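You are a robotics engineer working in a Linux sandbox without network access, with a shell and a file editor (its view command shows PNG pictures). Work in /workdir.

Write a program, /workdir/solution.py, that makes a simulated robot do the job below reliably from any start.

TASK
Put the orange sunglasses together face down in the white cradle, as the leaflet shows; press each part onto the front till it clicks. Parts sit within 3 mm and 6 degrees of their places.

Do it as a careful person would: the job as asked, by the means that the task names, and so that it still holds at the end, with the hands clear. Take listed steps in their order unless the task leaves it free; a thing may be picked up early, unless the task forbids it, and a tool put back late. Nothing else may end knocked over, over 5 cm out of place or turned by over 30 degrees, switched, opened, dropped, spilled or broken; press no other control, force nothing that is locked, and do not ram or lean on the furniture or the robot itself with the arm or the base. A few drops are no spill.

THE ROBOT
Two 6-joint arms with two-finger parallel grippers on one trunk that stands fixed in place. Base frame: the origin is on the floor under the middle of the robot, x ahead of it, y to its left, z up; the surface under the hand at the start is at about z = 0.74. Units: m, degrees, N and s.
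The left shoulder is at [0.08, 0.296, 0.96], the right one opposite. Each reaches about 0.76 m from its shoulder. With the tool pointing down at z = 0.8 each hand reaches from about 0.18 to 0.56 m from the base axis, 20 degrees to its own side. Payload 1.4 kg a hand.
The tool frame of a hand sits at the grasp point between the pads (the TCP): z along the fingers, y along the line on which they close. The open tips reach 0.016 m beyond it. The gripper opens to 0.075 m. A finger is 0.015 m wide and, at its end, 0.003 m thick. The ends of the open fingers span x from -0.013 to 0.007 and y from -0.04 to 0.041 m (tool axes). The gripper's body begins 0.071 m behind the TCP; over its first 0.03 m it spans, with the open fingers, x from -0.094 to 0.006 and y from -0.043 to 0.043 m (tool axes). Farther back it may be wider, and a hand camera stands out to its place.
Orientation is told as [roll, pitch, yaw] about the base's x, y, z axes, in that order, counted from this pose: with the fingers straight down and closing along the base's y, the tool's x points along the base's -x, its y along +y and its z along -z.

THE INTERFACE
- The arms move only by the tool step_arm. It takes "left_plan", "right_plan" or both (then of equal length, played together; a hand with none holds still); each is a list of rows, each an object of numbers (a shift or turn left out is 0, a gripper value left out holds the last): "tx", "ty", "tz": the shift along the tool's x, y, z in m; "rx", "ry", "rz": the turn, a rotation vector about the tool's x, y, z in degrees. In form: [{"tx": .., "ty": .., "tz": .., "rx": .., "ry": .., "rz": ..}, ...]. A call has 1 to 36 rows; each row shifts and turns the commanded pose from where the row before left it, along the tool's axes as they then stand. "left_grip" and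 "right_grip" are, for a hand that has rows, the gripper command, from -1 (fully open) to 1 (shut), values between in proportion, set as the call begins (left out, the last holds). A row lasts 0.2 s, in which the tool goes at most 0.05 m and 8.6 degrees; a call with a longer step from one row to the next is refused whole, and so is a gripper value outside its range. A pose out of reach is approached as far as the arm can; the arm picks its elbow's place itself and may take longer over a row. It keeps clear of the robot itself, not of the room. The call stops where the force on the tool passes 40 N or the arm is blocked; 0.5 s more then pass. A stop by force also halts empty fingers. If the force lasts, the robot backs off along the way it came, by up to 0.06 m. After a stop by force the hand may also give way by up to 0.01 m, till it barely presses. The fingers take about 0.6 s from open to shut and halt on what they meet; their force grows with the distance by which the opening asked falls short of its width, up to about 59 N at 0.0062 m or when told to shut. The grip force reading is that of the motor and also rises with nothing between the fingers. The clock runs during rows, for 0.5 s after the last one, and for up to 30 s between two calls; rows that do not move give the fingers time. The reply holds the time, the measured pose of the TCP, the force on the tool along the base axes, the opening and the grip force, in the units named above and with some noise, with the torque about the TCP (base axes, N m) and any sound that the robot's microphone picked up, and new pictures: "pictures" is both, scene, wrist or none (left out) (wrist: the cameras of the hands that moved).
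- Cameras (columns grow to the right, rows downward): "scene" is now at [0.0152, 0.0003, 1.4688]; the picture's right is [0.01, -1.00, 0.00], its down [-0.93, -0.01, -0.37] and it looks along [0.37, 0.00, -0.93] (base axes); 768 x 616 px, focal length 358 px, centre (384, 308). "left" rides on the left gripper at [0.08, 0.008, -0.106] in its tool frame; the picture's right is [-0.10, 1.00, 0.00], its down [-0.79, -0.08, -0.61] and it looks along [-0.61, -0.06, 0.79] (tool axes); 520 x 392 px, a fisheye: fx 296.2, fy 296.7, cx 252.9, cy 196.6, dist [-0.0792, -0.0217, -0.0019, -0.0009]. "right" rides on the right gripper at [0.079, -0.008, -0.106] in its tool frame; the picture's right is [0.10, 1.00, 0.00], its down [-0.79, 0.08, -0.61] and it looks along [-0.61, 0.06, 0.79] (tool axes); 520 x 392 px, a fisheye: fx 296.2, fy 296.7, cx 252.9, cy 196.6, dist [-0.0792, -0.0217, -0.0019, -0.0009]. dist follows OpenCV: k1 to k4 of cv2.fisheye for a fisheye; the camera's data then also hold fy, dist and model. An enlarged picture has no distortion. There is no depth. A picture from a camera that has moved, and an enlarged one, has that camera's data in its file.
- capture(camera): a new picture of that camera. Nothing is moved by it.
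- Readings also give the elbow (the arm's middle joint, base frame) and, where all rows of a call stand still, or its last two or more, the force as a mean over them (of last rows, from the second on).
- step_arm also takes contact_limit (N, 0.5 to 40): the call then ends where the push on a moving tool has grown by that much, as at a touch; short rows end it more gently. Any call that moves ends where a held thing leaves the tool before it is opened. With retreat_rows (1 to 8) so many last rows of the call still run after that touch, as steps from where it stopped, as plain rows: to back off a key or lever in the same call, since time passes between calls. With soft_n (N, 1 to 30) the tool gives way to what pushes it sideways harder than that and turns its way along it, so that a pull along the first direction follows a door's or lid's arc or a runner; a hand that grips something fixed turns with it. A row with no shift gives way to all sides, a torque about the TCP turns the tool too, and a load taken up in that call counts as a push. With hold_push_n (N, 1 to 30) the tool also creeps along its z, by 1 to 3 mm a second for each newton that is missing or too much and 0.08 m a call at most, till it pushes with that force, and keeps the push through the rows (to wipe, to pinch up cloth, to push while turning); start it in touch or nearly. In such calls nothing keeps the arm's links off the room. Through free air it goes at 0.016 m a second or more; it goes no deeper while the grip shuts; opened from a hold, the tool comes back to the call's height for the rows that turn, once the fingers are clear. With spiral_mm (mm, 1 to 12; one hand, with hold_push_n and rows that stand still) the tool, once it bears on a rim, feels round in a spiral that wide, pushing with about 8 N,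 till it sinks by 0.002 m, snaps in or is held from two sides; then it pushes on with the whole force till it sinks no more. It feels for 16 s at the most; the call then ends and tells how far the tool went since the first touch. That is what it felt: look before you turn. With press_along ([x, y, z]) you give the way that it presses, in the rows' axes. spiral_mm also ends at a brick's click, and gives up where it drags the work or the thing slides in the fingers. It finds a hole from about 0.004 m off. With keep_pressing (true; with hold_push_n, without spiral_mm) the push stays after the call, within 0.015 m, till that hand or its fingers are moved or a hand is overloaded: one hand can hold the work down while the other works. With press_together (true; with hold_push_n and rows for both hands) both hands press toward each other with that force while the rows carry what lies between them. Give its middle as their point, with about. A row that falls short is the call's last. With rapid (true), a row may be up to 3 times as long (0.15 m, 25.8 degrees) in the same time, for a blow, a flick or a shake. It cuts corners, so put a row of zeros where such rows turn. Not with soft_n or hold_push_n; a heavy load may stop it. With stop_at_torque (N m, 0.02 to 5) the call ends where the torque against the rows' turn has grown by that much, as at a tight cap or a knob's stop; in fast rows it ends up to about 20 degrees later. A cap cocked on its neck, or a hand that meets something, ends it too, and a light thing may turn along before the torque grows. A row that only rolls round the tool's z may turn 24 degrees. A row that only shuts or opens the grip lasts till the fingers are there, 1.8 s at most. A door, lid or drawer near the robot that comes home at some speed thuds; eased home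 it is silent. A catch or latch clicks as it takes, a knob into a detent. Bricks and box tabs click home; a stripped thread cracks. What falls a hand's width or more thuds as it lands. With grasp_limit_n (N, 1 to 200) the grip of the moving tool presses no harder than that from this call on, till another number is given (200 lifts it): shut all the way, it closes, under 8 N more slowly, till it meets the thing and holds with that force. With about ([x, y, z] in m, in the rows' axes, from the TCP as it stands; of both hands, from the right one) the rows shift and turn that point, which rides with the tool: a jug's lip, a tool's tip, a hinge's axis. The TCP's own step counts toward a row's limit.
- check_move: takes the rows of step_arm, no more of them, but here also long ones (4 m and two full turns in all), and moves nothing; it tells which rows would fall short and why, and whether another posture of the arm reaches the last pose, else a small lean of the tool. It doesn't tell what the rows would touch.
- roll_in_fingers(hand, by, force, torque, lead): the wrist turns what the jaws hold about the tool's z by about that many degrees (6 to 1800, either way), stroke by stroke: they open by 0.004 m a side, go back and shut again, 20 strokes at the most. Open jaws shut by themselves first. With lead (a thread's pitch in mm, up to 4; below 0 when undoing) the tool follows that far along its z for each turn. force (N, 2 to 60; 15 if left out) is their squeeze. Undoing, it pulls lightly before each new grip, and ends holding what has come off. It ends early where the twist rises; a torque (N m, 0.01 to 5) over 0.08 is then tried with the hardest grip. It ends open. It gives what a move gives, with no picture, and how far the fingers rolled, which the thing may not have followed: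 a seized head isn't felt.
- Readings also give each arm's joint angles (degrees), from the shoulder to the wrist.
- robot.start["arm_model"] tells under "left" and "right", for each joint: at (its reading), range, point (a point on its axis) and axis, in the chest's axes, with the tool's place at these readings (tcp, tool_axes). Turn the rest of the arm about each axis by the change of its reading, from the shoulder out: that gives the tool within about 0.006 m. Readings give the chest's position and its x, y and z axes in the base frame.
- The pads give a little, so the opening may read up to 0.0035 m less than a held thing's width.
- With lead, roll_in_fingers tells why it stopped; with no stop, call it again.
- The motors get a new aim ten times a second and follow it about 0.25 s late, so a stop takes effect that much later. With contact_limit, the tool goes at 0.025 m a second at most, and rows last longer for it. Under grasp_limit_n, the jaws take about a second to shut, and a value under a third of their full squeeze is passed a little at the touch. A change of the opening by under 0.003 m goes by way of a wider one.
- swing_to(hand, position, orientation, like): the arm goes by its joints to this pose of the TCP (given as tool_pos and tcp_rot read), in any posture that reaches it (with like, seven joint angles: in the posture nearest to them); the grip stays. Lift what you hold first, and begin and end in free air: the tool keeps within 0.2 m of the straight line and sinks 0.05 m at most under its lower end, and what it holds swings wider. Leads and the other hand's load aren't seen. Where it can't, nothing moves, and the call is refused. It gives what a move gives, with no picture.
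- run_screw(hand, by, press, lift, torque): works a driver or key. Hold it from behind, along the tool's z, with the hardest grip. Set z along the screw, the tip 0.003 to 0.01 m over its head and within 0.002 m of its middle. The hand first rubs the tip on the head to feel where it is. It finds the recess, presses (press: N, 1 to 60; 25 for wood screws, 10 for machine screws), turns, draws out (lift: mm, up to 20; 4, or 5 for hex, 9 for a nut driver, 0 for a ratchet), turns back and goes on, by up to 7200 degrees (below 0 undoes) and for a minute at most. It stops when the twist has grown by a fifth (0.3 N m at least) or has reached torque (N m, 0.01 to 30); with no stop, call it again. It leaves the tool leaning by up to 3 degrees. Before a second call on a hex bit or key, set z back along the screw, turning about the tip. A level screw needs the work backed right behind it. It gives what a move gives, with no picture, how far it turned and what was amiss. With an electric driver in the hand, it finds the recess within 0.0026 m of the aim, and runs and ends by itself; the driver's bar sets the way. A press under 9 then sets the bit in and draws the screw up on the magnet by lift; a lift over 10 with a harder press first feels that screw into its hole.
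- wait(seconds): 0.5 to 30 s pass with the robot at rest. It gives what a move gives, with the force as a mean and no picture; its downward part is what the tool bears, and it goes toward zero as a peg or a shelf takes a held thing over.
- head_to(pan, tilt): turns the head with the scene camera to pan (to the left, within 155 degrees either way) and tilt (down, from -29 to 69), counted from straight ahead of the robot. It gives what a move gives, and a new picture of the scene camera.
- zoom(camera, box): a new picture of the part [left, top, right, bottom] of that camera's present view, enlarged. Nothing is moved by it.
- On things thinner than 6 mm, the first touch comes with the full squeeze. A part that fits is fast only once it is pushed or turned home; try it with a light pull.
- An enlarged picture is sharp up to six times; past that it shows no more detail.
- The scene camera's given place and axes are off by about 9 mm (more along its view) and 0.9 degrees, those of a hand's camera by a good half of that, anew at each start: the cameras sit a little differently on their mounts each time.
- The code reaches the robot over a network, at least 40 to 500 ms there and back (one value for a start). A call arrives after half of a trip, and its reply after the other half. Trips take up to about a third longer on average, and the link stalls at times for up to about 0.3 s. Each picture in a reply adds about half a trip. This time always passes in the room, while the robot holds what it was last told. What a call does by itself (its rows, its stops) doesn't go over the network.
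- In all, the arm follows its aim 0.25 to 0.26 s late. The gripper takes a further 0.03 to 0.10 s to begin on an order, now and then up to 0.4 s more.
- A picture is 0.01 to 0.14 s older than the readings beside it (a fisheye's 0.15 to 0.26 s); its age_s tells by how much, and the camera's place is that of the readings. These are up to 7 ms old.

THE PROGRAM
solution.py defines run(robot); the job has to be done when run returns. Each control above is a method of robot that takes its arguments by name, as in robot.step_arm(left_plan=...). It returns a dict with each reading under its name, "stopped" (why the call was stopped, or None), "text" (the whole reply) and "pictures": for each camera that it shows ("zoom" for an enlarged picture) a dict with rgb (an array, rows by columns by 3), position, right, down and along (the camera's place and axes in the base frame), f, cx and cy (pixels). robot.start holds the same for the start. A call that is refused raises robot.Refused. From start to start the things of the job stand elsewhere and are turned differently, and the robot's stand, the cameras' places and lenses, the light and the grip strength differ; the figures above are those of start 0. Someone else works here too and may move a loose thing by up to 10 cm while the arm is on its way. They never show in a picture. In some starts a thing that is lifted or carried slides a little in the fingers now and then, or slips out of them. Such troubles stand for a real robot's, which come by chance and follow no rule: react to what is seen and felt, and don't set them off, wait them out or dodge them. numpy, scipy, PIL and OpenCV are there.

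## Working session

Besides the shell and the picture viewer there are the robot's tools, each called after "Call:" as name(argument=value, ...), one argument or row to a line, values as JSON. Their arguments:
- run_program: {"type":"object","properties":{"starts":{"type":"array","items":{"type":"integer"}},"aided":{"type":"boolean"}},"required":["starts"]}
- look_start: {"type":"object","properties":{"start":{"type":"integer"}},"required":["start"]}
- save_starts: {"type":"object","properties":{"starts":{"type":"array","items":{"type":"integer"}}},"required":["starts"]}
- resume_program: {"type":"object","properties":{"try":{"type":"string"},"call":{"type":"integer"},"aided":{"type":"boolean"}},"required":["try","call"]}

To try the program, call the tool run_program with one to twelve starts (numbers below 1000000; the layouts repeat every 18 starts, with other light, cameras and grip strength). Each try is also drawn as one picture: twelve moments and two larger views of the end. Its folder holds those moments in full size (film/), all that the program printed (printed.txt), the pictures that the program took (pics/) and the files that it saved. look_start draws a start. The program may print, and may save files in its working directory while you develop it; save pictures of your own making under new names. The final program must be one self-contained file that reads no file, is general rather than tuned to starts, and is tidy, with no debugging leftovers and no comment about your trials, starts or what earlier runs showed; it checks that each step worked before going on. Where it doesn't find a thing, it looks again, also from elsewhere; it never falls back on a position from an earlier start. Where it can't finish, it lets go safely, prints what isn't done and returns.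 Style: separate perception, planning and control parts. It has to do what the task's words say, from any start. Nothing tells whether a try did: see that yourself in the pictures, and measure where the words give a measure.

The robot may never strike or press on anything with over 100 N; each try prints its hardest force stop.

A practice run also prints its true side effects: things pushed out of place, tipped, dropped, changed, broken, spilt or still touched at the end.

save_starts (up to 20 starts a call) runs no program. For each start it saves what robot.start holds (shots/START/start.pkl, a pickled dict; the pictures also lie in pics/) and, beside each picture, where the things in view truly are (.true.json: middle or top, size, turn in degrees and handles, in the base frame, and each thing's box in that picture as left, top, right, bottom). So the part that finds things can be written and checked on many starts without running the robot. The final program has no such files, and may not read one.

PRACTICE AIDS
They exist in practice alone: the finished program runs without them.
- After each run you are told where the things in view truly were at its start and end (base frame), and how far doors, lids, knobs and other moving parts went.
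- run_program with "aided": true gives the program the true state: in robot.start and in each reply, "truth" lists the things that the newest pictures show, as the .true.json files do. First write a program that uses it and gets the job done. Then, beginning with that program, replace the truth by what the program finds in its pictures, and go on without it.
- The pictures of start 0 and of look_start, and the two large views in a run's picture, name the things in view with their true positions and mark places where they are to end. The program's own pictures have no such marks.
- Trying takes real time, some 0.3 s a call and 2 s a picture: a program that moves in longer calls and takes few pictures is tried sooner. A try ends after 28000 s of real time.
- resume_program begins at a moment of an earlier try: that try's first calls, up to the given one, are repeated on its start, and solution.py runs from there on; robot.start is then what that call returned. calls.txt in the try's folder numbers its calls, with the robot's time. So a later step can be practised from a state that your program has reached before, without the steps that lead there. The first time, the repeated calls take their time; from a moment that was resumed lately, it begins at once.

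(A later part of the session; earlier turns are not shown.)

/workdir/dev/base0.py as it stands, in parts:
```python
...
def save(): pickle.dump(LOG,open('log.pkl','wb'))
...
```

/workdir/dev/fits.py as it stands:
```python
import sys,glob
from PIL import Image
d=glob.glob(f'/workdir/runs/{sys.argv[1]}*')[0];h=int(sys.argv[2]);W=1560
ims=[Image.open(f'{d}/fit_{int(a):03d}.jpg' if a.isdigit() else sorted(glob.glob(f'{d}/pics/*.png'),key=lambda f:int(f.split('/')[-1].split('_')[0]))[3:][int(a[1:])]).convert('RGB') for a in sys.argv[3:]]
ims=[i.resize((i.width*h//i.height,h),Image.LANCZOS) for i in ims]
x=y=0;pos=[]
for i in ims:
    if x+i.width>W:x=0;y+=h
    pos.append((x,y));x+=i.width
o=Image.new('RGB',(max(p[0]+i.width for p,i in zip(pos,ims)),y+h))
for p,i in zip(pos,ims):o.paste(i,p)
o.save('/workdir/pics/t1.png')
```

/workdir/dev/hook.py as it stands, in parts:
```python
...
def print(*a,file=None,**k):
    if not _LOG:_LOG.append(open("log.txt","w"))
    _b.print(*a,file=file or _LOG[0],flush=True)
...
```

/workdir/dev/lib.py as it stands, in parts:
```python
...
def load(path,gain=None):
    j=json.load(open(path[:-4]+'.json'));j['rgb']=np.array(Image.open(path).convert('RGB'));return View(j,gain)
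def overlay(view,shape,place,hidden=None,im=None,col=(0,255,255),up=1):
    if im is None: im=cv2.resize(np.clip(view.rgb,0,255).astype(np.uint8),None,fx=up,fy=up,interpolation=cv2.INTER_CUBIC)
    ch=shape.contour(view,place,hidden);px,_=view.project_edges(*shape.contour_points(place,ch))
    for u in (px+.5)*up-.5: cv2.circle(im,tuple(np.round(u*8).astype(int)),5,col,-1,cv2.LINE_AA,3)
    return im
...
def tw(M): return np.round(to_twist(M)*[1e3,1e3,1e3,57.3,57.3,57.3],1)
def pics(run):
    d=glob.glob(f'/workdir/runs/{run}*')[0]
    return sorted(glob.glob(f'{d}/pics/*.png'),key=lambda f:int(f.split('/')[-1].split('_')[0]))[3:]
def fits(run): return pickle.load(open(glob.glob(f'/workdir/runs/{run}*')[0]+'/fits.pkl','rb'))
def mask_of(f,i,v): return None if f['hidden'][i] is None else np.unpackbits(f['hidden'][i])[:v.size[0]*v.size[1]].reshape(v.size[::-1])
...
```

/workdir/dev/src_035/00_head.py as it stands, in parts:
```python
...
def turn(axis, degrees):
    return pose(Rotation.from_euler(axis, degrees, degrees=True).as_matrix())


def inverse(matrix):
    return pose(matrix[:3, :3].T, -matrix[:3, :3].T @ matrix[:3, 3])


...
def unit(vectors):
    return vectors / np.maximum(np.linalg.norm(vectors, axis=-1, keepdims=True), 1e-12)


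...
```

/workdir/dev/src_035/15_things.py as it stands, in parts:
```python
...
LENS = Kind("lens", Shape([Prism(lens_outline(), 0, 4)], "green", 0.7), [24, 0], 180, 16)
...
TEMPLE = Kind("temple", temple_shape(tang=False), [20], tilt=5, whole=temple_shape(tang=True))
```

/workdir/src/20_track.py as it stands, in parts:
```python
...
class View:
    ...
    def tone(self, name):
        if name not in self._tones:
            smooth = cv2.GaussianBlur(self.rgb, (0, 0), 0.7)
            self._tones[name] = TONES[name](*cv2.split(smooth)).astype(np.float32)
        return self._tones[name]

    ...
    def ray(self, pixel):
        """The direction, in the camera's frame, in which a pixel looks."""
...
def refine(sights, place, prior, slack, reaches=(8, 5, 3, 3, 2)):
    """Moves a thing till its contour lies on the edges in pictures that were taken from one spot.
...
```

View /workdir/pics/t1.png

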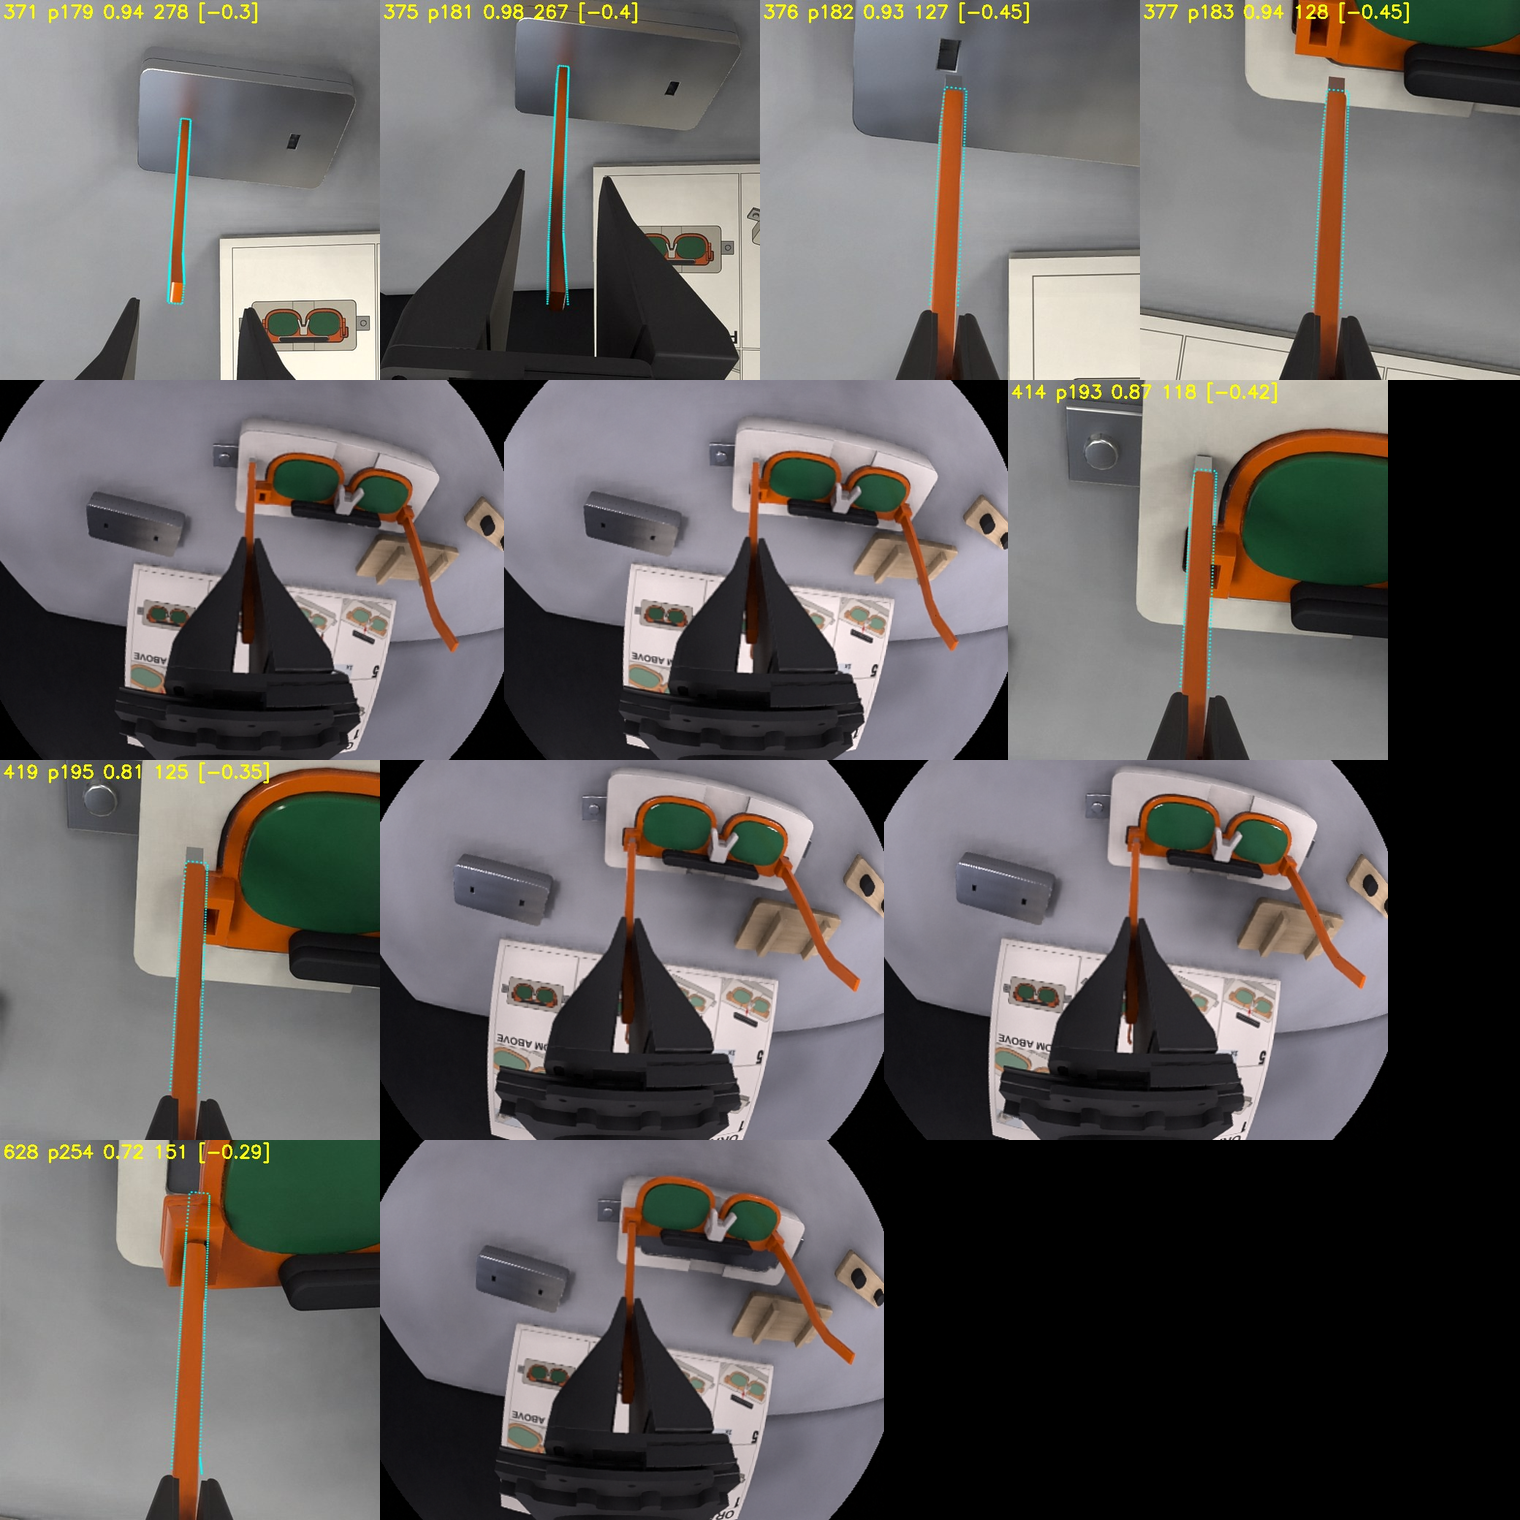

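```bash
cd /workdir; head -12 runs/036_start83/log.txt | cut -c1-200; python3 - <<'EOF'
exec(open('/workdir/dev/lib.py').read())
F=fits('036_start83');P=pics('036_start83')
for i in range(378,386):
    f=F[i];print(i,f['tags'],f['tones'],round(f['support'],2),tw(inverse(f['prior'])@f['place']))
for i in (371,373,375):
    f=F[i];v=load(P[int(f['tags'][0][1:])],f['gain'][0]);h=mask_of(f,0,v)
    for tl in (1e-4,0.01,0.05):
      for dz in (0,-0.01):
        pl=f['place'].copy();ray=unit(pl[:3,3]);pl[:3,3]+=ray*dz/(ray@pl[:3,2])
        g=refine([(TEMPLE.shape,v,h)],pl,pl,[.02,.02,.02,tl,tl,.02],(48,32,16,8,5,3,3,2))
        print(i,tl,dz,round(g.support,2),g.count,tw(inverse(f['place'])@g.place),np.round(g.swells*1e3,2))
EOF
sed -n '/left lens/,/nose pad/p' runs/036_start83/log.txt | cut -c1-170 | head -90
```

```text
[6 f2 p3] cradle (401.9,89.4,762.0 yaw -89.9 tilt 0.0)
[13 f4 p6] calib 0.98 [-0.8  0.2 -4.2  0.  -0.4  0. ]
[17 f8 p9] cradle (401.6,89.4,762.3 yaw -89.9 tilt 0.2) [ -0.4   0.5   0.5  -0.4  -1.4   0.3   1.9 -11.9]
[26 f10 p12] calib 0.98 [-0.8 -2.2  9.8  0.  -0.1 -0.1]
[30 f14 p15] cradle (402.0,89.4,762.2 yaw -89.9 tilt 0.1) [ 0.1 -0.  -0.1 -1.3 -1.9  1.3 -7.  -3.4]
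[33 f15 p17] found ['(531.8,241.5,740.0 yaw -89.7 tilt 0.0)']
[33 f15 p17] == front left lean 5 heading 0 cost 5 False
[35 f16 p18] locate 0.98 705 (523.0,236.9,762.5 yaw -89.9 tilt 0.2)
[35 f16 p18] seen [ -4.5   0.6 -25.9   1.    0.    0.7]
[37 f17 p19] locate 0.99 692 (522.6,236.0,762.2 yaw -90.1 tilt 0.1)
[37 f17 p19] seen [ -2.5   1.9 -16.7  -1.   -0.3  -1.1]
[39 f18 p20] locate 0.98 653 (522.0,234.7,762.1 yaw -90.2 tilt 0.1)
378 ['p184', 'p184', 'p184'] ['orange', 'green', 'white'] 0.9 [ 2.1  0.6 -5.8 -1.8  1.   0.9]
379 ['p184', 'p184', 'p184'] ['white', 'orange', 'green'] 0.91 [ 2.2  0.8 -6.2 -1.8  1.1  1. ]
380 ['p184'] ['white'] 0.99 [-0.2 -0.6  0.5 -0.1 -0.1 -0.1]
381 ['p184', 'p184'] ['orange', 'green'] 0.89 [ 0.7  0.6 -0.  -0.  -0.  -0.1]
382 ['p185', 'p185', 'p185'] ['orange', 'green', 'white'] 0.98 [-0.2  0.7 -3.8 -1.5  0.8  0.6]
383 ['p185', 'p185', 'p185'] ['white', 'orange', 'green'] 0.99 [-0.2  0.7 -3.8 -1.4  0.8  0.6]
384 ['p185'] ['white'] 0.99 [ 0.1 -0.   0.3 -0.1  0.   0. ]
385 ['p185', 'p185'] ['orange', 'green'] 0.99 [ 0.1 -0.5 -0.  -0.  -0.  -0. ]
371 0.0001 0 0.92 272 [-0.  -0.1  0.1 -0.  -0.   0.2] [-0.28]
371 0.0001 -0.01 0.92 272 [-0.   0.1 -0.1 -0.  -0.   0.2] [-0.28]
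371 0.01 0 0.94 278 [-0.   0.4 -0.7 -0.2 -0.   0.2] [-0.28]
371 0.01 -0.01 0.95 279 [-0.   0.6 -1.  -0.2 -0.   0.2] [-0.27]
371 0.05 0 0.99 291 [-0.1  5.2 -9.  -2.3 -0.1 -0.2] [-0.22]
371 0.05 -0.01 0.98 290 [ -0.2   6.3 -10.9  -2.7  -0.2  -0.2] [-0.19]
373 0.0001 0 0.86 255 [ 0.  -0.3  0.3 -0.  -0.   0.1] [-0.39]
373 0.0001 -0.01 0.87 257 [ 0.  -0.1  0.1 -0.  -0.   0. ] [-0.38]
373 0.01 0 0.86 255 [-0.   0.  -0.4 -0.2 -0.   0. ] [-0.38]
373 0.01 -0.01 0.87 256 [-0.   0.3 -0.7 -0.2 -0.  -0. ] [-0.38]
373 0.05 0 0.87 258 [-0.3  5.  -8.9 -2.2 -0.2 -0.3] [-0.31]
373 0.05 -0.01 0.87 258 [ -0.3   5.9 -10.5  -2.6  -0.2  -0.4] [-0.3]
375 0.0001 0 0.99 285 [-0.4  6.6 -8.5 -0.   0.   0.7] [-0.29]
375 0.0001 -0.01 0.98 283 [-0.4  7.  -8.7 -0.   0.   0.7] [-0.28]
375 0.01 0 0.99 288 [-0.6  6.5 -8.8 -0.2  0.2 -0. ] [-0.33]
375 0.01 -0.01 0.99 288 [-0.6  6.8 -9.2 -0.2  0.2 -0. ] [-0.33]
375 0.05 0 0.98 289 [ -0.7   9.2 -12.8  -2.4   0.   -0.4] [-0.26]
375 0.05 -0.01 0.99 289 [ -0.7   8.7 -12.   -2.6  -0.   -0.5] [-0.27]
[112 f81 p53] == left lens left lean 0 heading -90 cost 0 False
[114 f86 p54] locate 0.79 126 (406.6,313.5,756.7 yaw -98.4 tilt 4.5)
[114 f86 p54] seen [ -0.7   6.7 -33.2  -1.5   3.1  -0.6]
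[117 f87 p55] locate 0.66 105 (406.5,313.8,758.4 yaw -98.6 tilt 3.0)
[117 f87 p55] seen [  0.2  -1.2 -13.8   0.3  -1.6  -0.1]
[119 f88 p56] locate 0.66 106 (406.1,313.1,759.5 yaw -100.9 tilt 0.7)
[119 f88 p56] seen [ 1.8  0.7  1.8  1.3 -3.7 -2.4]
[121 f89 p57] locate 0.7 112 (406.3,313.8,759.6 yaw -100.9 tilt 0.4)
[121 f89 p57] seen [-1.2 -0.2  1.  -0.2  0.5 -0.1]
[124 f90 p58] load 0.8 0.2 0.04 [-0.2 -0.   0.  -0.3  0.4  0.1] [-1.1  0.1  1.  -0.4 -0.   0.1]
[126 f91 p59] load 0.74 0.6 0.04 [-1.  -0.1  0.6  0.1 -1.3  0.9] [-2.1 -0.   1.5 -0.4 -1.3  1. ]
[129 f99 p61] look [-1.3 -2.6 13.1 -0.2  0.8  1.4] 0.97 [-0.3  0.6 -0.8  0.   0.2  0.1] 0.98 0.87 [-1.5 -0.1 -0.6] 1.3 
[131 f103 p62] look [-1.1  0.5 13.5 -0.1  0.1 -0.1] 0.92 [-0.2  0.4 -0.1  0.  -0.   0.1] 0.99 0.83 [-1.4  0.  -0.5] 1.5 
[133 f107 p63] look [-0.2 -1.   7.5 -0.2  0.1 -0.3] 0.94 [-0.3  0.1 -0.5  0.  -0.  -0. ] 0.99 0.87 [-1.7  0.  -0.4] 6.5 TOUCH
[135 f111 p64] look [ 0.  -1.   7.1 -0.5 -0.1  0. ] 0.93 [-0.2  0.4 -0.6  0.3  0.2  0.1] 1.0 0.87 [-1.4 -0.  -0.5] 4.0 
[137 f115 p65] look [ 0.4  0.4  6.2  0.3  0.1 -0.6] 0.92 [ 0.5 -0.  -0.8  0.   0.3  0.1] 0.99 0.85 [-2.2  0.2  0.1] 6.7 
[138 f115 p65] down 2.1 [-1.8, 0.2, 10.8] clicks 0 elbow 94.8
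[146 f119 p66] finger 4.3 [-3.3, 1.1, 12.5] 0
[147 f119 p66] press 8.0 [-2.3, -1.5, 18.5] 0
[148 f119 p66] press 10.7 [-3.3, -3.3, 24.5] 0
[155 f123 p67] finger 4.3 [-0.9, 0.2, 11.8] 0
[156 f123 p67] press 7.8 [-5.1, -2.0, 15.3] 0
[157 f123 p67] press 10.8 [-2.9, -1.7, 23.6] 0
[158 f123 p67] press 12.4 [-3.6, -4.1, 28.9] 0
[162 f128 p69] locate 0.29 47 (403.1,126.6,769.9 yaw -90.1 tilt 0.3)
[162 f128 p69] home inf
[165 f133 p71] locate 0.3 48 (403.2,126.5,769.9 yaw -90.0 tilt 0.2)
[165 f133 p71] home inf
[165 f133 p71] TROUBLE the left lens didn't click
[171 f138 p73] found ['(412.8,131.2,752.1 yaw -87.3 tilt 13.5)']
[171 f138 p73] == left lens left lean 0 heading -90 cost 0 False
[173 f139 p74] locate 0.0 0 (412.8,131.2,752.1 yaw -87.3 tilt 13.5)
[174 f140 p75] locate 0.93 149 (403.5,129.7,767.6 yaw -85.9 tilt 15.3)
[174 f140 p75] seen [ -1.5  14.2 -32.2   2.9  -2.3  -0.1]
[177 f141 p76] locate 0.89 142 (403.7,130.3,768.3 yaw -86.6 tilt 15.5)
[177 f141 p76] seen [  4.2   0.1 -14.7   0.3   0.   -0.6]
[179 f142 p77] locate 0.89 142 (403.8,130.1,768.1 yaw -86.5 tilt 15.4)
[179 f142 p77] seen [ 2.2  0.3  0.   0.3 -0.1  0.1]
[181 f143 p78] locate 0.88 141 (403.9,130.0,768.4 yaw -86.8 tilt 16.0)
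[181 f143 p78] seen [-1.8  0.4 -0.9  0.5 -0.5 -0.5]
[183 f144 p79] locate 0.88 141 (403.4,129.3,768.2 yaw -86.8 tilt 15.6)
[183 f144 p79] seen [ 0.4 -0.4  0.3 -0.3  0.4  0.1]
[184 f144 p79] TROUBLE the fingers missed the lens
[190 f149 p81] found ['(410.6,130.5,752.0 yaw -86.3 tilt 8.8)']
[190 f149 p81] == left lens left lean 0 heading -90 cost 0 False
[192 f150 p82] locate 0.0 0 (410.6,130.5,752.0 yaw -86.3 tilt 8.8)
[193 f151 p83] locate 0.8 128 (397.4,126.9,764.5 yaw -84.4 tilt 9.8)
[193 f151 p83] seen [  5.9  17.1 -42.2   0.1  -3.2   1.3]
[195 f152 p84] locate 0.85 136 (396.7,125.9,764.7 yaw -85.1 tilt 10.3)
[195 f152 p84] seen [  1.8  -2.  -16.   -1.2   0.8  -0.2]
[197 f153 p85] locate 0.77 123 (397.3,126.9,764.0 yaw -84.9 tilt 10.9)
[197 f153 p85] seen [-0.3 -1.2 -4.5 -0.3 -0.3 -0.1]
[199 f154 p86] locate 0.79 126 (397.3,126.9,763.9 yaw -84.9 tilt 10.9)
[199 f154 p86] seen [ 0.2 -1.1 -4.7 -0.  -0.2  0. ]
[201 f155 p87] locate 0.78 125 (397.7,127.4,763.8 yaw -84.9 tilt 10.9)
[201 f155 p87] seen [-0.4 -1.6 -4.5  0.   0.1  0.1]
[202 f155 p87] TROUBLE the fingers missed the lens
[208 f160 p89] found ['(411.5,130.8,752.0 yaw -82.7 tilt 6.6)']
[208 f160 p89] == left lens left lean 0 heading -90 cost 0 False
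[210 f161 p90] locate 0.0 0 (411.5,130.8,752.0 yaw -82.7 tilt 6.6)
[211 f162 p91] locate 0.88 137 (398.7,127.4,764.2 yaw -81.9 tilt 8.0)
[211 f162 p91] seen [ -0.7  15.9 -36.2  -1.   -1.7  -0.2]
[215 f163 p92] locate 0.87 139 (398.8,127.7,764.4 yaw -82.2 tilt 7.6)
[215 f163 p92] seen [  1.2  -1.7 -14.2  -0.1   0.2  -0.3]
[217 f164 p93] locate 0.82 131 (399.0,127.2,764.1 yaw -82.2 tilt 8.0)
[217 f164 p93] seen [ 1.3 -0.8 -3.4  0.3 -0.2 -0.1]
[219 f165 p94] locate 0.82 132 (398.8,126.9,763.9 yaw -82.3 tilt 8.0)
[219 f165 p94] seen [-0.1 -0.7 -3.2 -0.1  0.1 -0. ]
[221 f166 p95] locate 0.84 134 (398.8,127.1,764.0 yaw -82.2 tilt 8.1)
[221 f166 p95] seen [-0.3 -0.2 -3.3  0.   0.1  0.1]
[222 f166 p95] TROUBLE the fingers missed the lens
[228 f167 p97] found ['(402.4,130.1,740.0 yaw 101.6 tilt 0.0)']
[228 f167 p97] == left lens left lean 5 heading -90 cost 12 False
[230 f168 p98] locate 0.81 123 (392.9,126.8,764.6 yaw -79.7 tilt 0.1)
[230 f168 p98] seen [  4.4  11.  -23.4  -0.1  -0.1  -2.5]
[234 f169 p99] locate 0.77 123 (392.3,126.0,764.6 yaw -79.7 tilt 0.3)
[234 f169 p99] seen [ -0.7   1.1 -15.2  -0.2   0.2   0.2]
[236 f170 p100] locate 0.8 128 (392.7,127.0,765.1 yaw -79.6 tilt 0.3)
[236 f170 p100] seen [-1.5  0.7  1.   0.4  0.1 -0.2]
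[239 f171 p101] load 0.7 0.8 0.0398 [ 0.9 -0.4  0.1 -0.1  0.4  0.4] [-1.1 -0.1  1.3  0.2  0.4  0.5]
[241 f172 p102] load 0.74 0.1 0.0398 [-0.   0.  -0.1 -0.2  0.  -0.2] [-1.2 -0.1  1.3 -0.   0.5  0.3]
[244 f180 p104] look [-2.   0.1 16.8 -0.2  0.1  0. ] 0.93 [-0.7  0.5 -1.   0.   0.2  0.2] 1.0 0.84 [-1.5 -0.3 -0.6] 1.0 
[246 f184 p105] look [ 0.4 -1.3  4.5  0.3  0.1 -0. ] 0.93 [ 0.1  0.3 -0.4  0.  -0.1  0.1] 0.99 0.9 [-1.3 -0.2 -0.8] 1.1 
[248 f188 p106] look [ 0.7  1.4  5.1 -0.5 -0.3 -0. ] 0.88 [ 0.   0.4 -0.4  0.2 -0.1  0.2] 0.99 0.81 [-1.6 -0.4 -0.5] 1.6 
[250 f192 p107] look [-0.9 -0.5  3.8  0.4  0.2  0.2] 0.95 [ 0.2  0.3 -0.3 -0.1 -0.1  0.2] 0.99 0.86 [-0.9 -0.1 -0.8] 1.3 
[252 f196 p108] look [ 1.1  0.4  4.9  0.  -0.  -0.2] 0.94 [ 0.2 -0.4 -0.3  0.1  0.2 -0. ] 1.0 0.77 [-1.8 -0.3 -0.6] 2.2 
[254 f200 p109] look [ 1.2 -0.8  4.8  0.1  0.1  0.2] 0.95 [ 0.1  0.3 -0.3 -0.   0.1  0.1] 0.99 0.89 [-1.9 -0.1 -0.8] 1.2 
[256 f204 p110] look [-0.5 -0.4  3.9 -0.2 -0.3 -0.5] 0.89 [ 0.5  0.3 -0.1  0.2  0.1  0.2] 0.99 0.78 [-1.6  0.  -0.5] 0.8 
[257 f204 p110] down 1.7 [-0.1, 0.0, 6.3] clicks 0 elbow 97.8
[264 f208 p111] finger 0.8 [-0.8, -0.7, 3.6] 0
```

```bash
cd /workdir; python3 dev/fits.py 036_start83 380 10 86 87 89 90 91 p65 140 47 50 170; sed -n '/right lens/,/left lens/p' runs/036_start83/log.txt | cut -c1-150 | head -24
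```

```text
[73 f46 p37] == right lens left lean 0 heading -90 cost 0 False
[75 f47 p38] locate 0.96 153 (423.2,403.5,760.8 yaw 81.4 tilt 0.2)
[75 f47 p38] seen [ -0.3  -6.9 -28.2   0.5   0.8   1.7]
[78 f48 p39] locate 0.9 144 (422.5,403.1,762.1 yaw 81.4 tilt 0.4)
[78 f48 p39] seen [ -0.2  -0.2 -14.5   0.2   0.3  -0.2]
[80 f49 p40] locate 0.88 140 (422.8,402.7,762.3 yaw 81.4 tilt 0.6)
[80 f49 p40] seen [ 0.6  0.4  1.3 -0.1  0.3 -0. ]
[82 f50 p41] locate 0.88 140 (422.7,402.5,762.0 yaw 81.3 tilt 0.5)
[82 f50 p41] seen [-0.6 -0.5 -2.6 -0.  -0.2 -0. ]
[84 f51 p42] locate 0.86 138 (422.5,403.3,762.0 yaw 81.4 tilt 0.6)
[84 f51 p42] seen [ 0.2  0.1  1.5 -0.   0.2 -0.1]
[87 f52 p43] load 0.97 0.5 0.04 [-0.5 -0.2 -0.   0.7 -0.4  0.2] [ 1.3  0.1  2.7  0.8 -0.7  0.4]
[89 f53 p44] load 0.95 0.3 0.04 [ 0.2 -0.1  0.1  1.3  0.8 -0.1] [ 1.5 -0.1  2.8  2.1  0.1  0.3]
[92 f61 p46] look [-0.7  1.4 17.8  0.9  0.6 -0.1] 0.86 [-1.3  0.6 -0.1 -0.2 -0.2  0. ] 0.9 0.83 [-0.8 -0.3  0.3] 3.2 
[94 f65 p47] look [-0.7  0.5  3.3  0.   0.1  0.3] 0.82 [-0.4  0.1 -0.2 -0.1 -0.2 -0.1] 0.88 0.77 [-0.8 -0.4 -0.1] 1.9 
[96 f69 p48] look [ 0.5  0.1  4.2  0.3 -0.2  0. ] 0.84 [ 0.  -0.2 -0.1 -0.3 -0.1 -0. ] 0.88 0.77 [-0.7 -0.4  0.1] 1.5 
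[97 f69 p48] down 3.5 [1.7, -2.6, 10.4] clicks 0 elbow 78.4
[105 f73 p49] finger 0.4 [0.4, 0.1, 5.9] 1
[109 f80 p51] locate 0.78 124 (401.5,54.4,762.7 yaw -92.4 tilt 0.5)
[109 f80 p51] home 1.1
[112 f81 p53] found ['(415.7,317.7,740.0 yaw -99.1 tilt 0.0)']
[112 f81 p53] == left lens left lean 0 heading -90 cost 0 False
```

View /workdir/pics/t1.png

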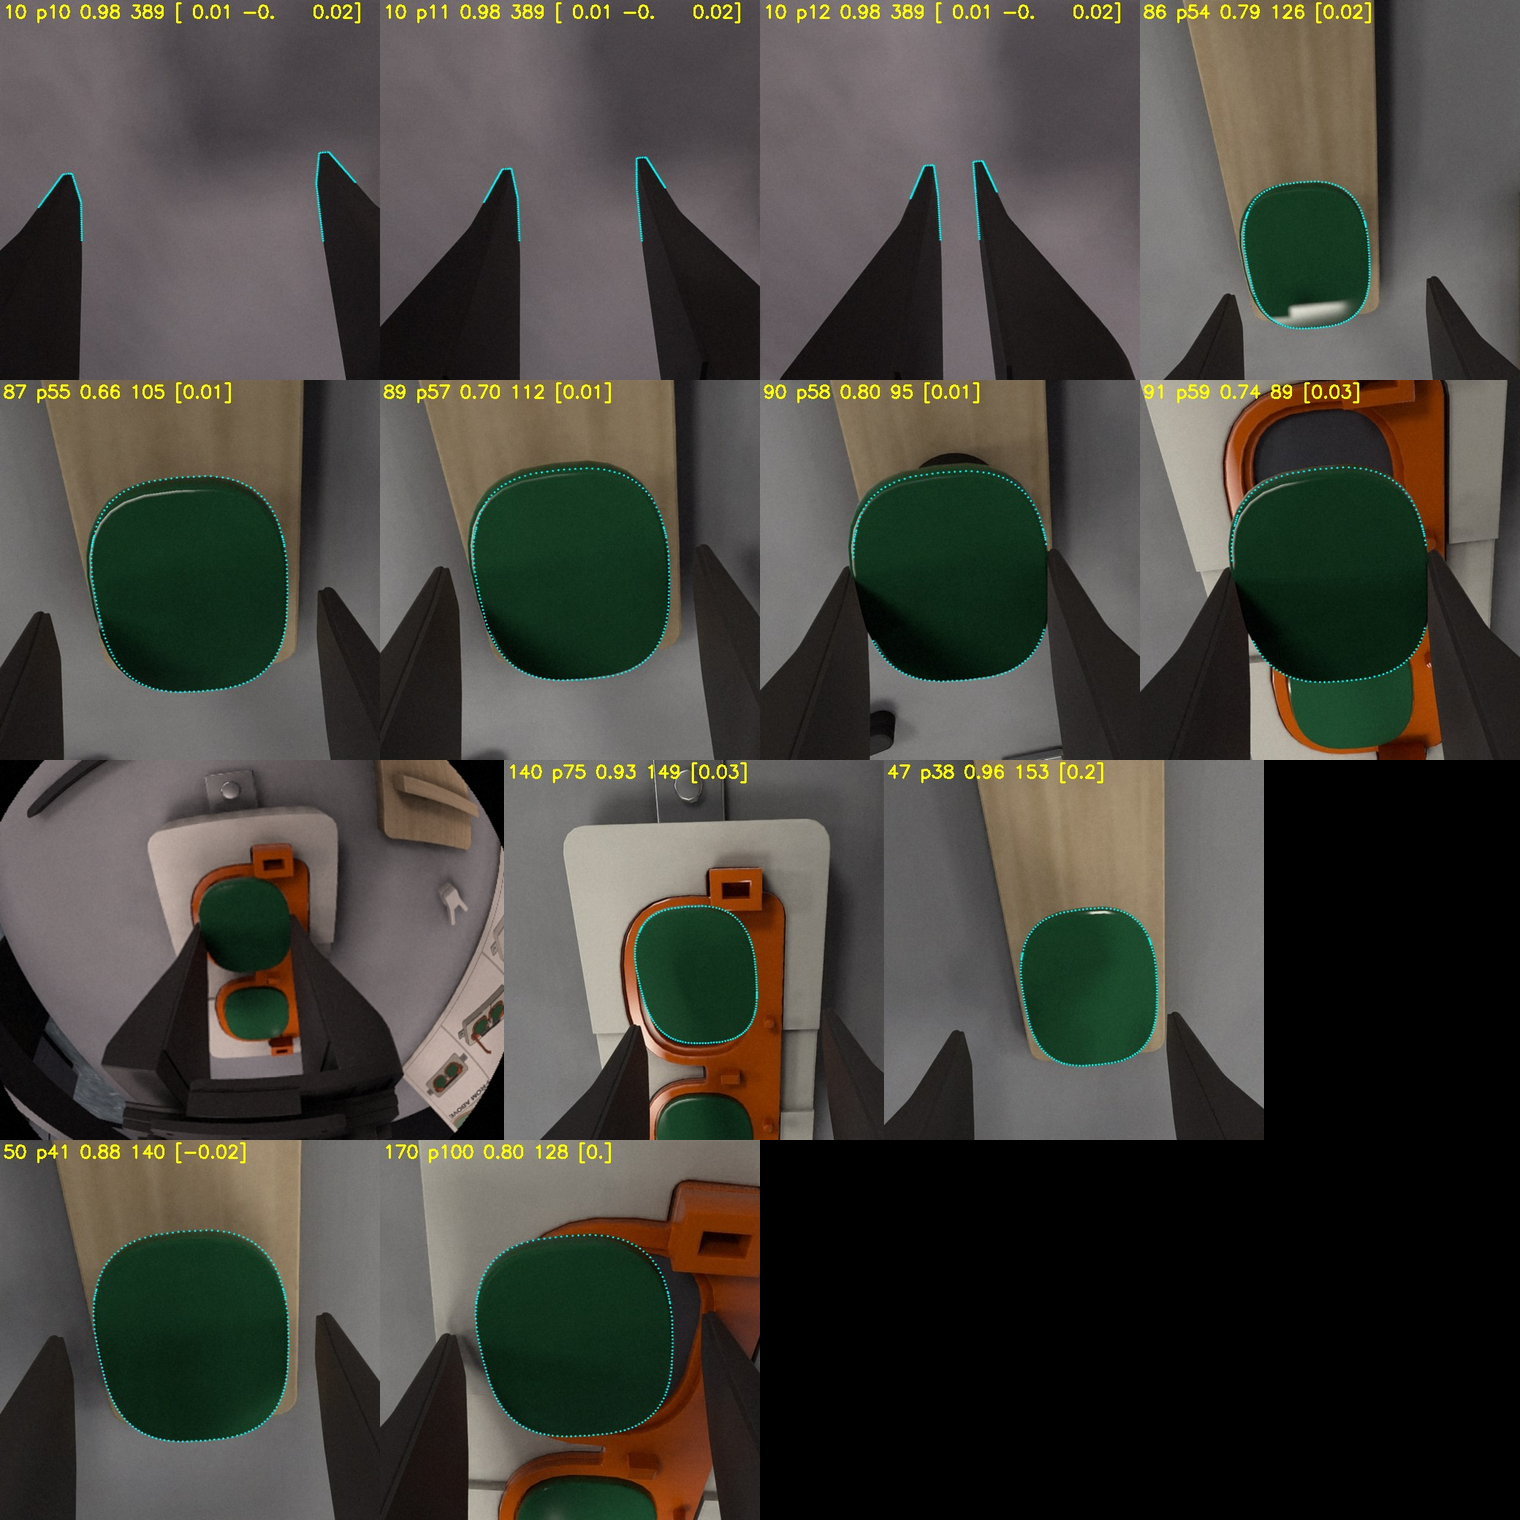

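```bash
cd /workdir; python3 - <<'EOF'
exec(open('/workdir/dev/lib.py').read())
F=fits('036_start83');P=pics('036_start83');ims=[]
for i in (86,87,89,90,91,50):
    f=F[i];v=load(P[int(f['tags'][0][1:])],f['gain'][0]);h=mask_of(f,0,v);best=None
    for dz in (0,0.005):
      for ax,a in (('x',0),('x',6),('x',-6),('y',6),('y',-6)):
        pl=f['place'].copy();ray=unit(pl[:3,3]);pl[:3,3]+=ray*dz/(ray@pl[:3,2]);pl=pl@turn(ax,a)
        g=refine([(LENS.shape,v,h)],pl,pl,[.02,.02,.01,.15,.15,.3],(16,12,8,5,3,3,2))
        if best is None or g.support>best.support: best=g
    print(i,round(f['support'],2),'->',round(best.support,2),best.count,tw(inverse(f['place'])@best.place),np.round(best.swells*1e3,2))
    im=overlay(v,LENS.shape,best.place,h);t=cv2.applyColorMap(np.clip(60+v.tone('green')*250,0,255).astype(np.uint8),cv2.COLORMAP_JET)[...,::-1]
    ims.append(np.hstack([im,t]))
Image.fromarray(np.vstack([np.hstack(ims[:2]),np.hstack(ims[2:4]),np.hstack(ims[4:])])).resize((1560,1170)).save('pics/t1.png')
EOF
```

```text
86 0.79 -> 0.77 123 [-0.1 -0.   0.1 -0.6 -0.1  0.1] [0.]
87 0.66 -> 0.9 144 [-1.6 -0.3  2.8  0.7  2.3 -0. ] [0.]
89 0.7 -> 0.9 144 [-1.9 -0.2  1.8 -0.6 -0.2  2.1] [0.]
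90 0.8 -> 0.78 92 [-0.1  0.1  0.5 -1.3  1.1  0.8] [-0.]
91 0.74 -> 0.88 103 [-0.9 -0.   1.4 -0.1  1.4  1.1] [-0.]
50 0.88 -> 0.86 138 [ 0.1 -0.  -0.2  0.5 -0.3 -0.2] [0.]
```

View /workdir/pics/t1.png

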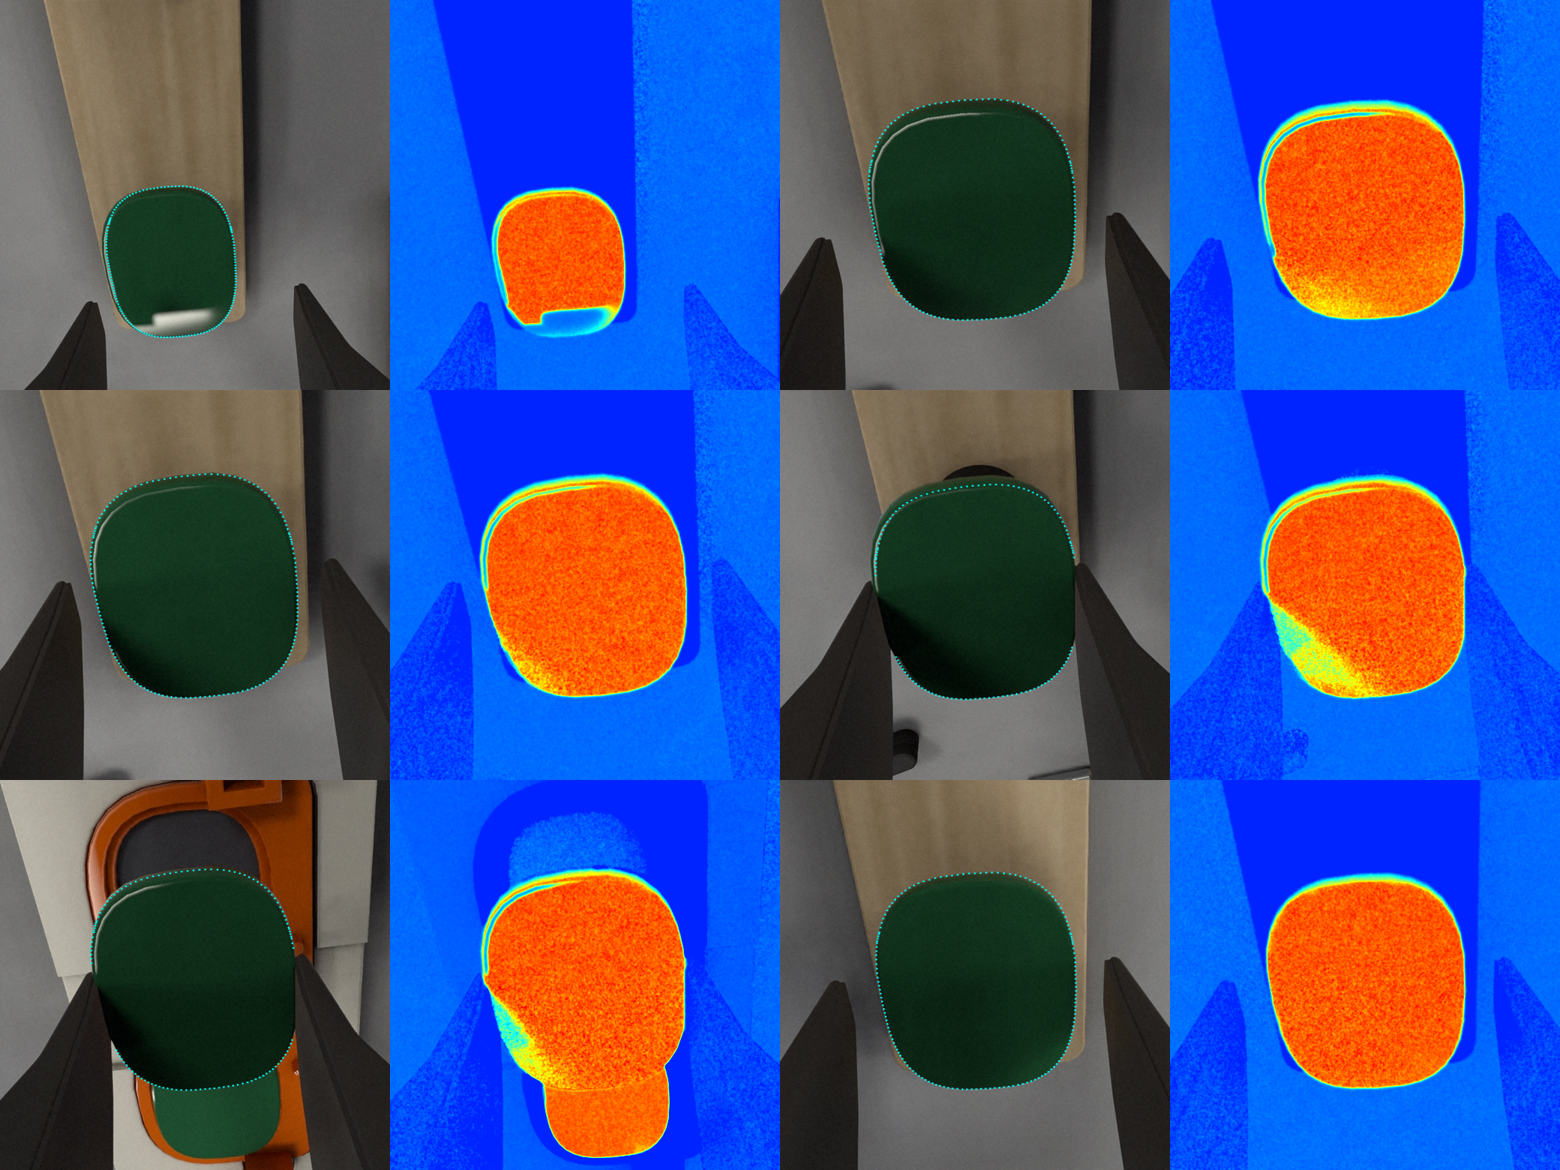

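```bash
cd /workdir; cat > /tmp/green.py <<'EOF'
exec(open('/workdir/dev/lib.py').read())
def mk(top,gain,close):
    def tone(v):
        r,g,b=cv2.split(cv2.GaussianBlur(v.rgb,(0,0),0.7));t=gain*np.clip((g-r)/(g+r+20),-0.05,top)
        if close:
            k=2*int(v.focal/close)+1;t=cv2.morphologyEx(t,cv2.MORPH_CLOSE,cv2.getStructuringElement(cv2.MORPH_ELLIPSE,(k,k)))
        return t.astype(np.float32)
    return tone
V={'old':mk(1,1.5,0),'c200':mk(1,1.5,200),'t.2':mk(.2,2.5,0),'t.2c200':mk(.2,2.5,200),'t.12c200':mk(.12,3.5,200),'t.12c300':mk(.12,3.5,300),'t.08c200':mk(.08,4,200)}
R={k:[] for k in V};names=[]
for d in sorted(glob.glob('runs/03[0156]_start*')):
    if not os.path.exists(d+'/fits.pkl'): continue
    F=pickle.load(open(d+'/fits.pkl','rb'));P=pics(d.split('/')[1]);last={}
    for i,f in enumerate(F):
        if f['tones']==['green'] and f['place'][2,3]<.3 and f['support']>.5 and f['hidden'][0] is not None: last[f['tags'][0]]=i
    for tag,i in list(last.items())[::2] if '83' not in d else last.items():
        f=F[i];v=load(P[int(tag[1:])],f['gain'][0]);h=mask_of(f,0,v);names.append((d[5:],i,round(v.focal)))
        for k,t in V.items():
            v._tones['green']=t(v)
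            g=refine([(LENS.shape,v,h)],f['place'],f['place'],[.01,.01,.004,.02,.02,.2],(16,12,8,5,3,3,2))
            R[k].append([g.support,*tw(inverse(f['place'])@g.place)[:3]])
print(len(names))
for k in V:
    a=np.array(R[k]);print(k,np.percentile(a[:,0],[2,10,25,50]).round(2),a[:,0].mean().round(3),'dz',np.percentile(a[:,3],[2,10,50,90,98]).round(1))
for j,n in enumerate(names):
    if '83' in n[0] and 80<n[1]<95 or max(abs(R[k][j][3]) for k in V)>1.5: print(n,*[f"{R[k][j][0]:.2f}/{R[k][j][3]:.1f}" for k in V])
EOF
time python3 /tmp/green.py
```

```text
165
old [0.7  0.78 0.84 0.89] 0.888 dz [-0.3 -0.2  0.   0.2  0.9]
c200 [0.64 0.78 0.84 0.9 ] 0.883 dz [-0.3 -0.2  0.   0.2  1.5]
t.2 [0.64 0.77 0.88 0.92] 0.902 dz [-0.2 -0.2  0.   0.3  1.5]
t.2c200 [0.64 0.78 0.88 0.92] 0.905 dz [-0.2 -0.2  0.   0.3  1.6]
t.12c200 [0.65 0.77 0.91 0.95] 0.922 dz [-0.2 -0.2  0.   0.3  1.7]
t.12c300 [0.65 0.78 0.91 0.96] 0.924 dz [-0.2 -0.2  0.   0.3  1.7]
t.08c200 [0.65 0.79 0.9  0.97] 0.925 dz [-0.3 -0.2  0.   0.3  1.7]
('035_start62', 80, 698) 0.52/0.3 0.52/0.2 0.53/-0.2 0.52/-0.2 0.65/-1.7 0.65/-1.7 0.64/-1.6
('035_start70', 138, 1074) 0.77/-0.5 0.79/1.5 0.74/1.8 0.71/1.6 0.70/2.5 0.68/2.4 0.69/2.5
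('036_start83', 80, 961) 0.79/0.8 0.82/0.7 0.83/1.0 0.81/0.9 0.72/1.2 0.76/1.1 0.80/1.6
('036_start83', 86, 663) 0.78/0.1 0.76/0.1 0.78/0.0 0.78/0.2 0.78/2.2 0.79/2.1 0.83/2.1
('036_start83', 87, 926) 0.66/0.1 0.89/2.4 0.93/2.4 0.92/2.4 0.93/2.4 0.94/2.4 0.96/2.4
('036_start83', 88, 851) 0.79/0.7 0.87/1.5 0.76/0.7 0.90/1.5 0.94/1.5 0.94/1.5 0.96/1.5
('036_start83', 89, 847) 0.78/0.4 0.88/1.7 0.89/1.7 0.91/1.7 0.96/1.7 0.95/1.7 0.98/1.7
('036_start83', 90, 843) 0.82/0.2 0.85/1.6 0.65/-0.3 0.87/1.6 0.94/1.6 0.94/1.6 0.96/1.6
('036_start83', 91, 841) 0.88/1.0 0.72/1.0 0.72/1.1 0.72/1.1 0.71/1.1 0.71/1.1 0.71/1.2
real	0m35.594s
user	0m33.535s
sys	0m2.147s
```

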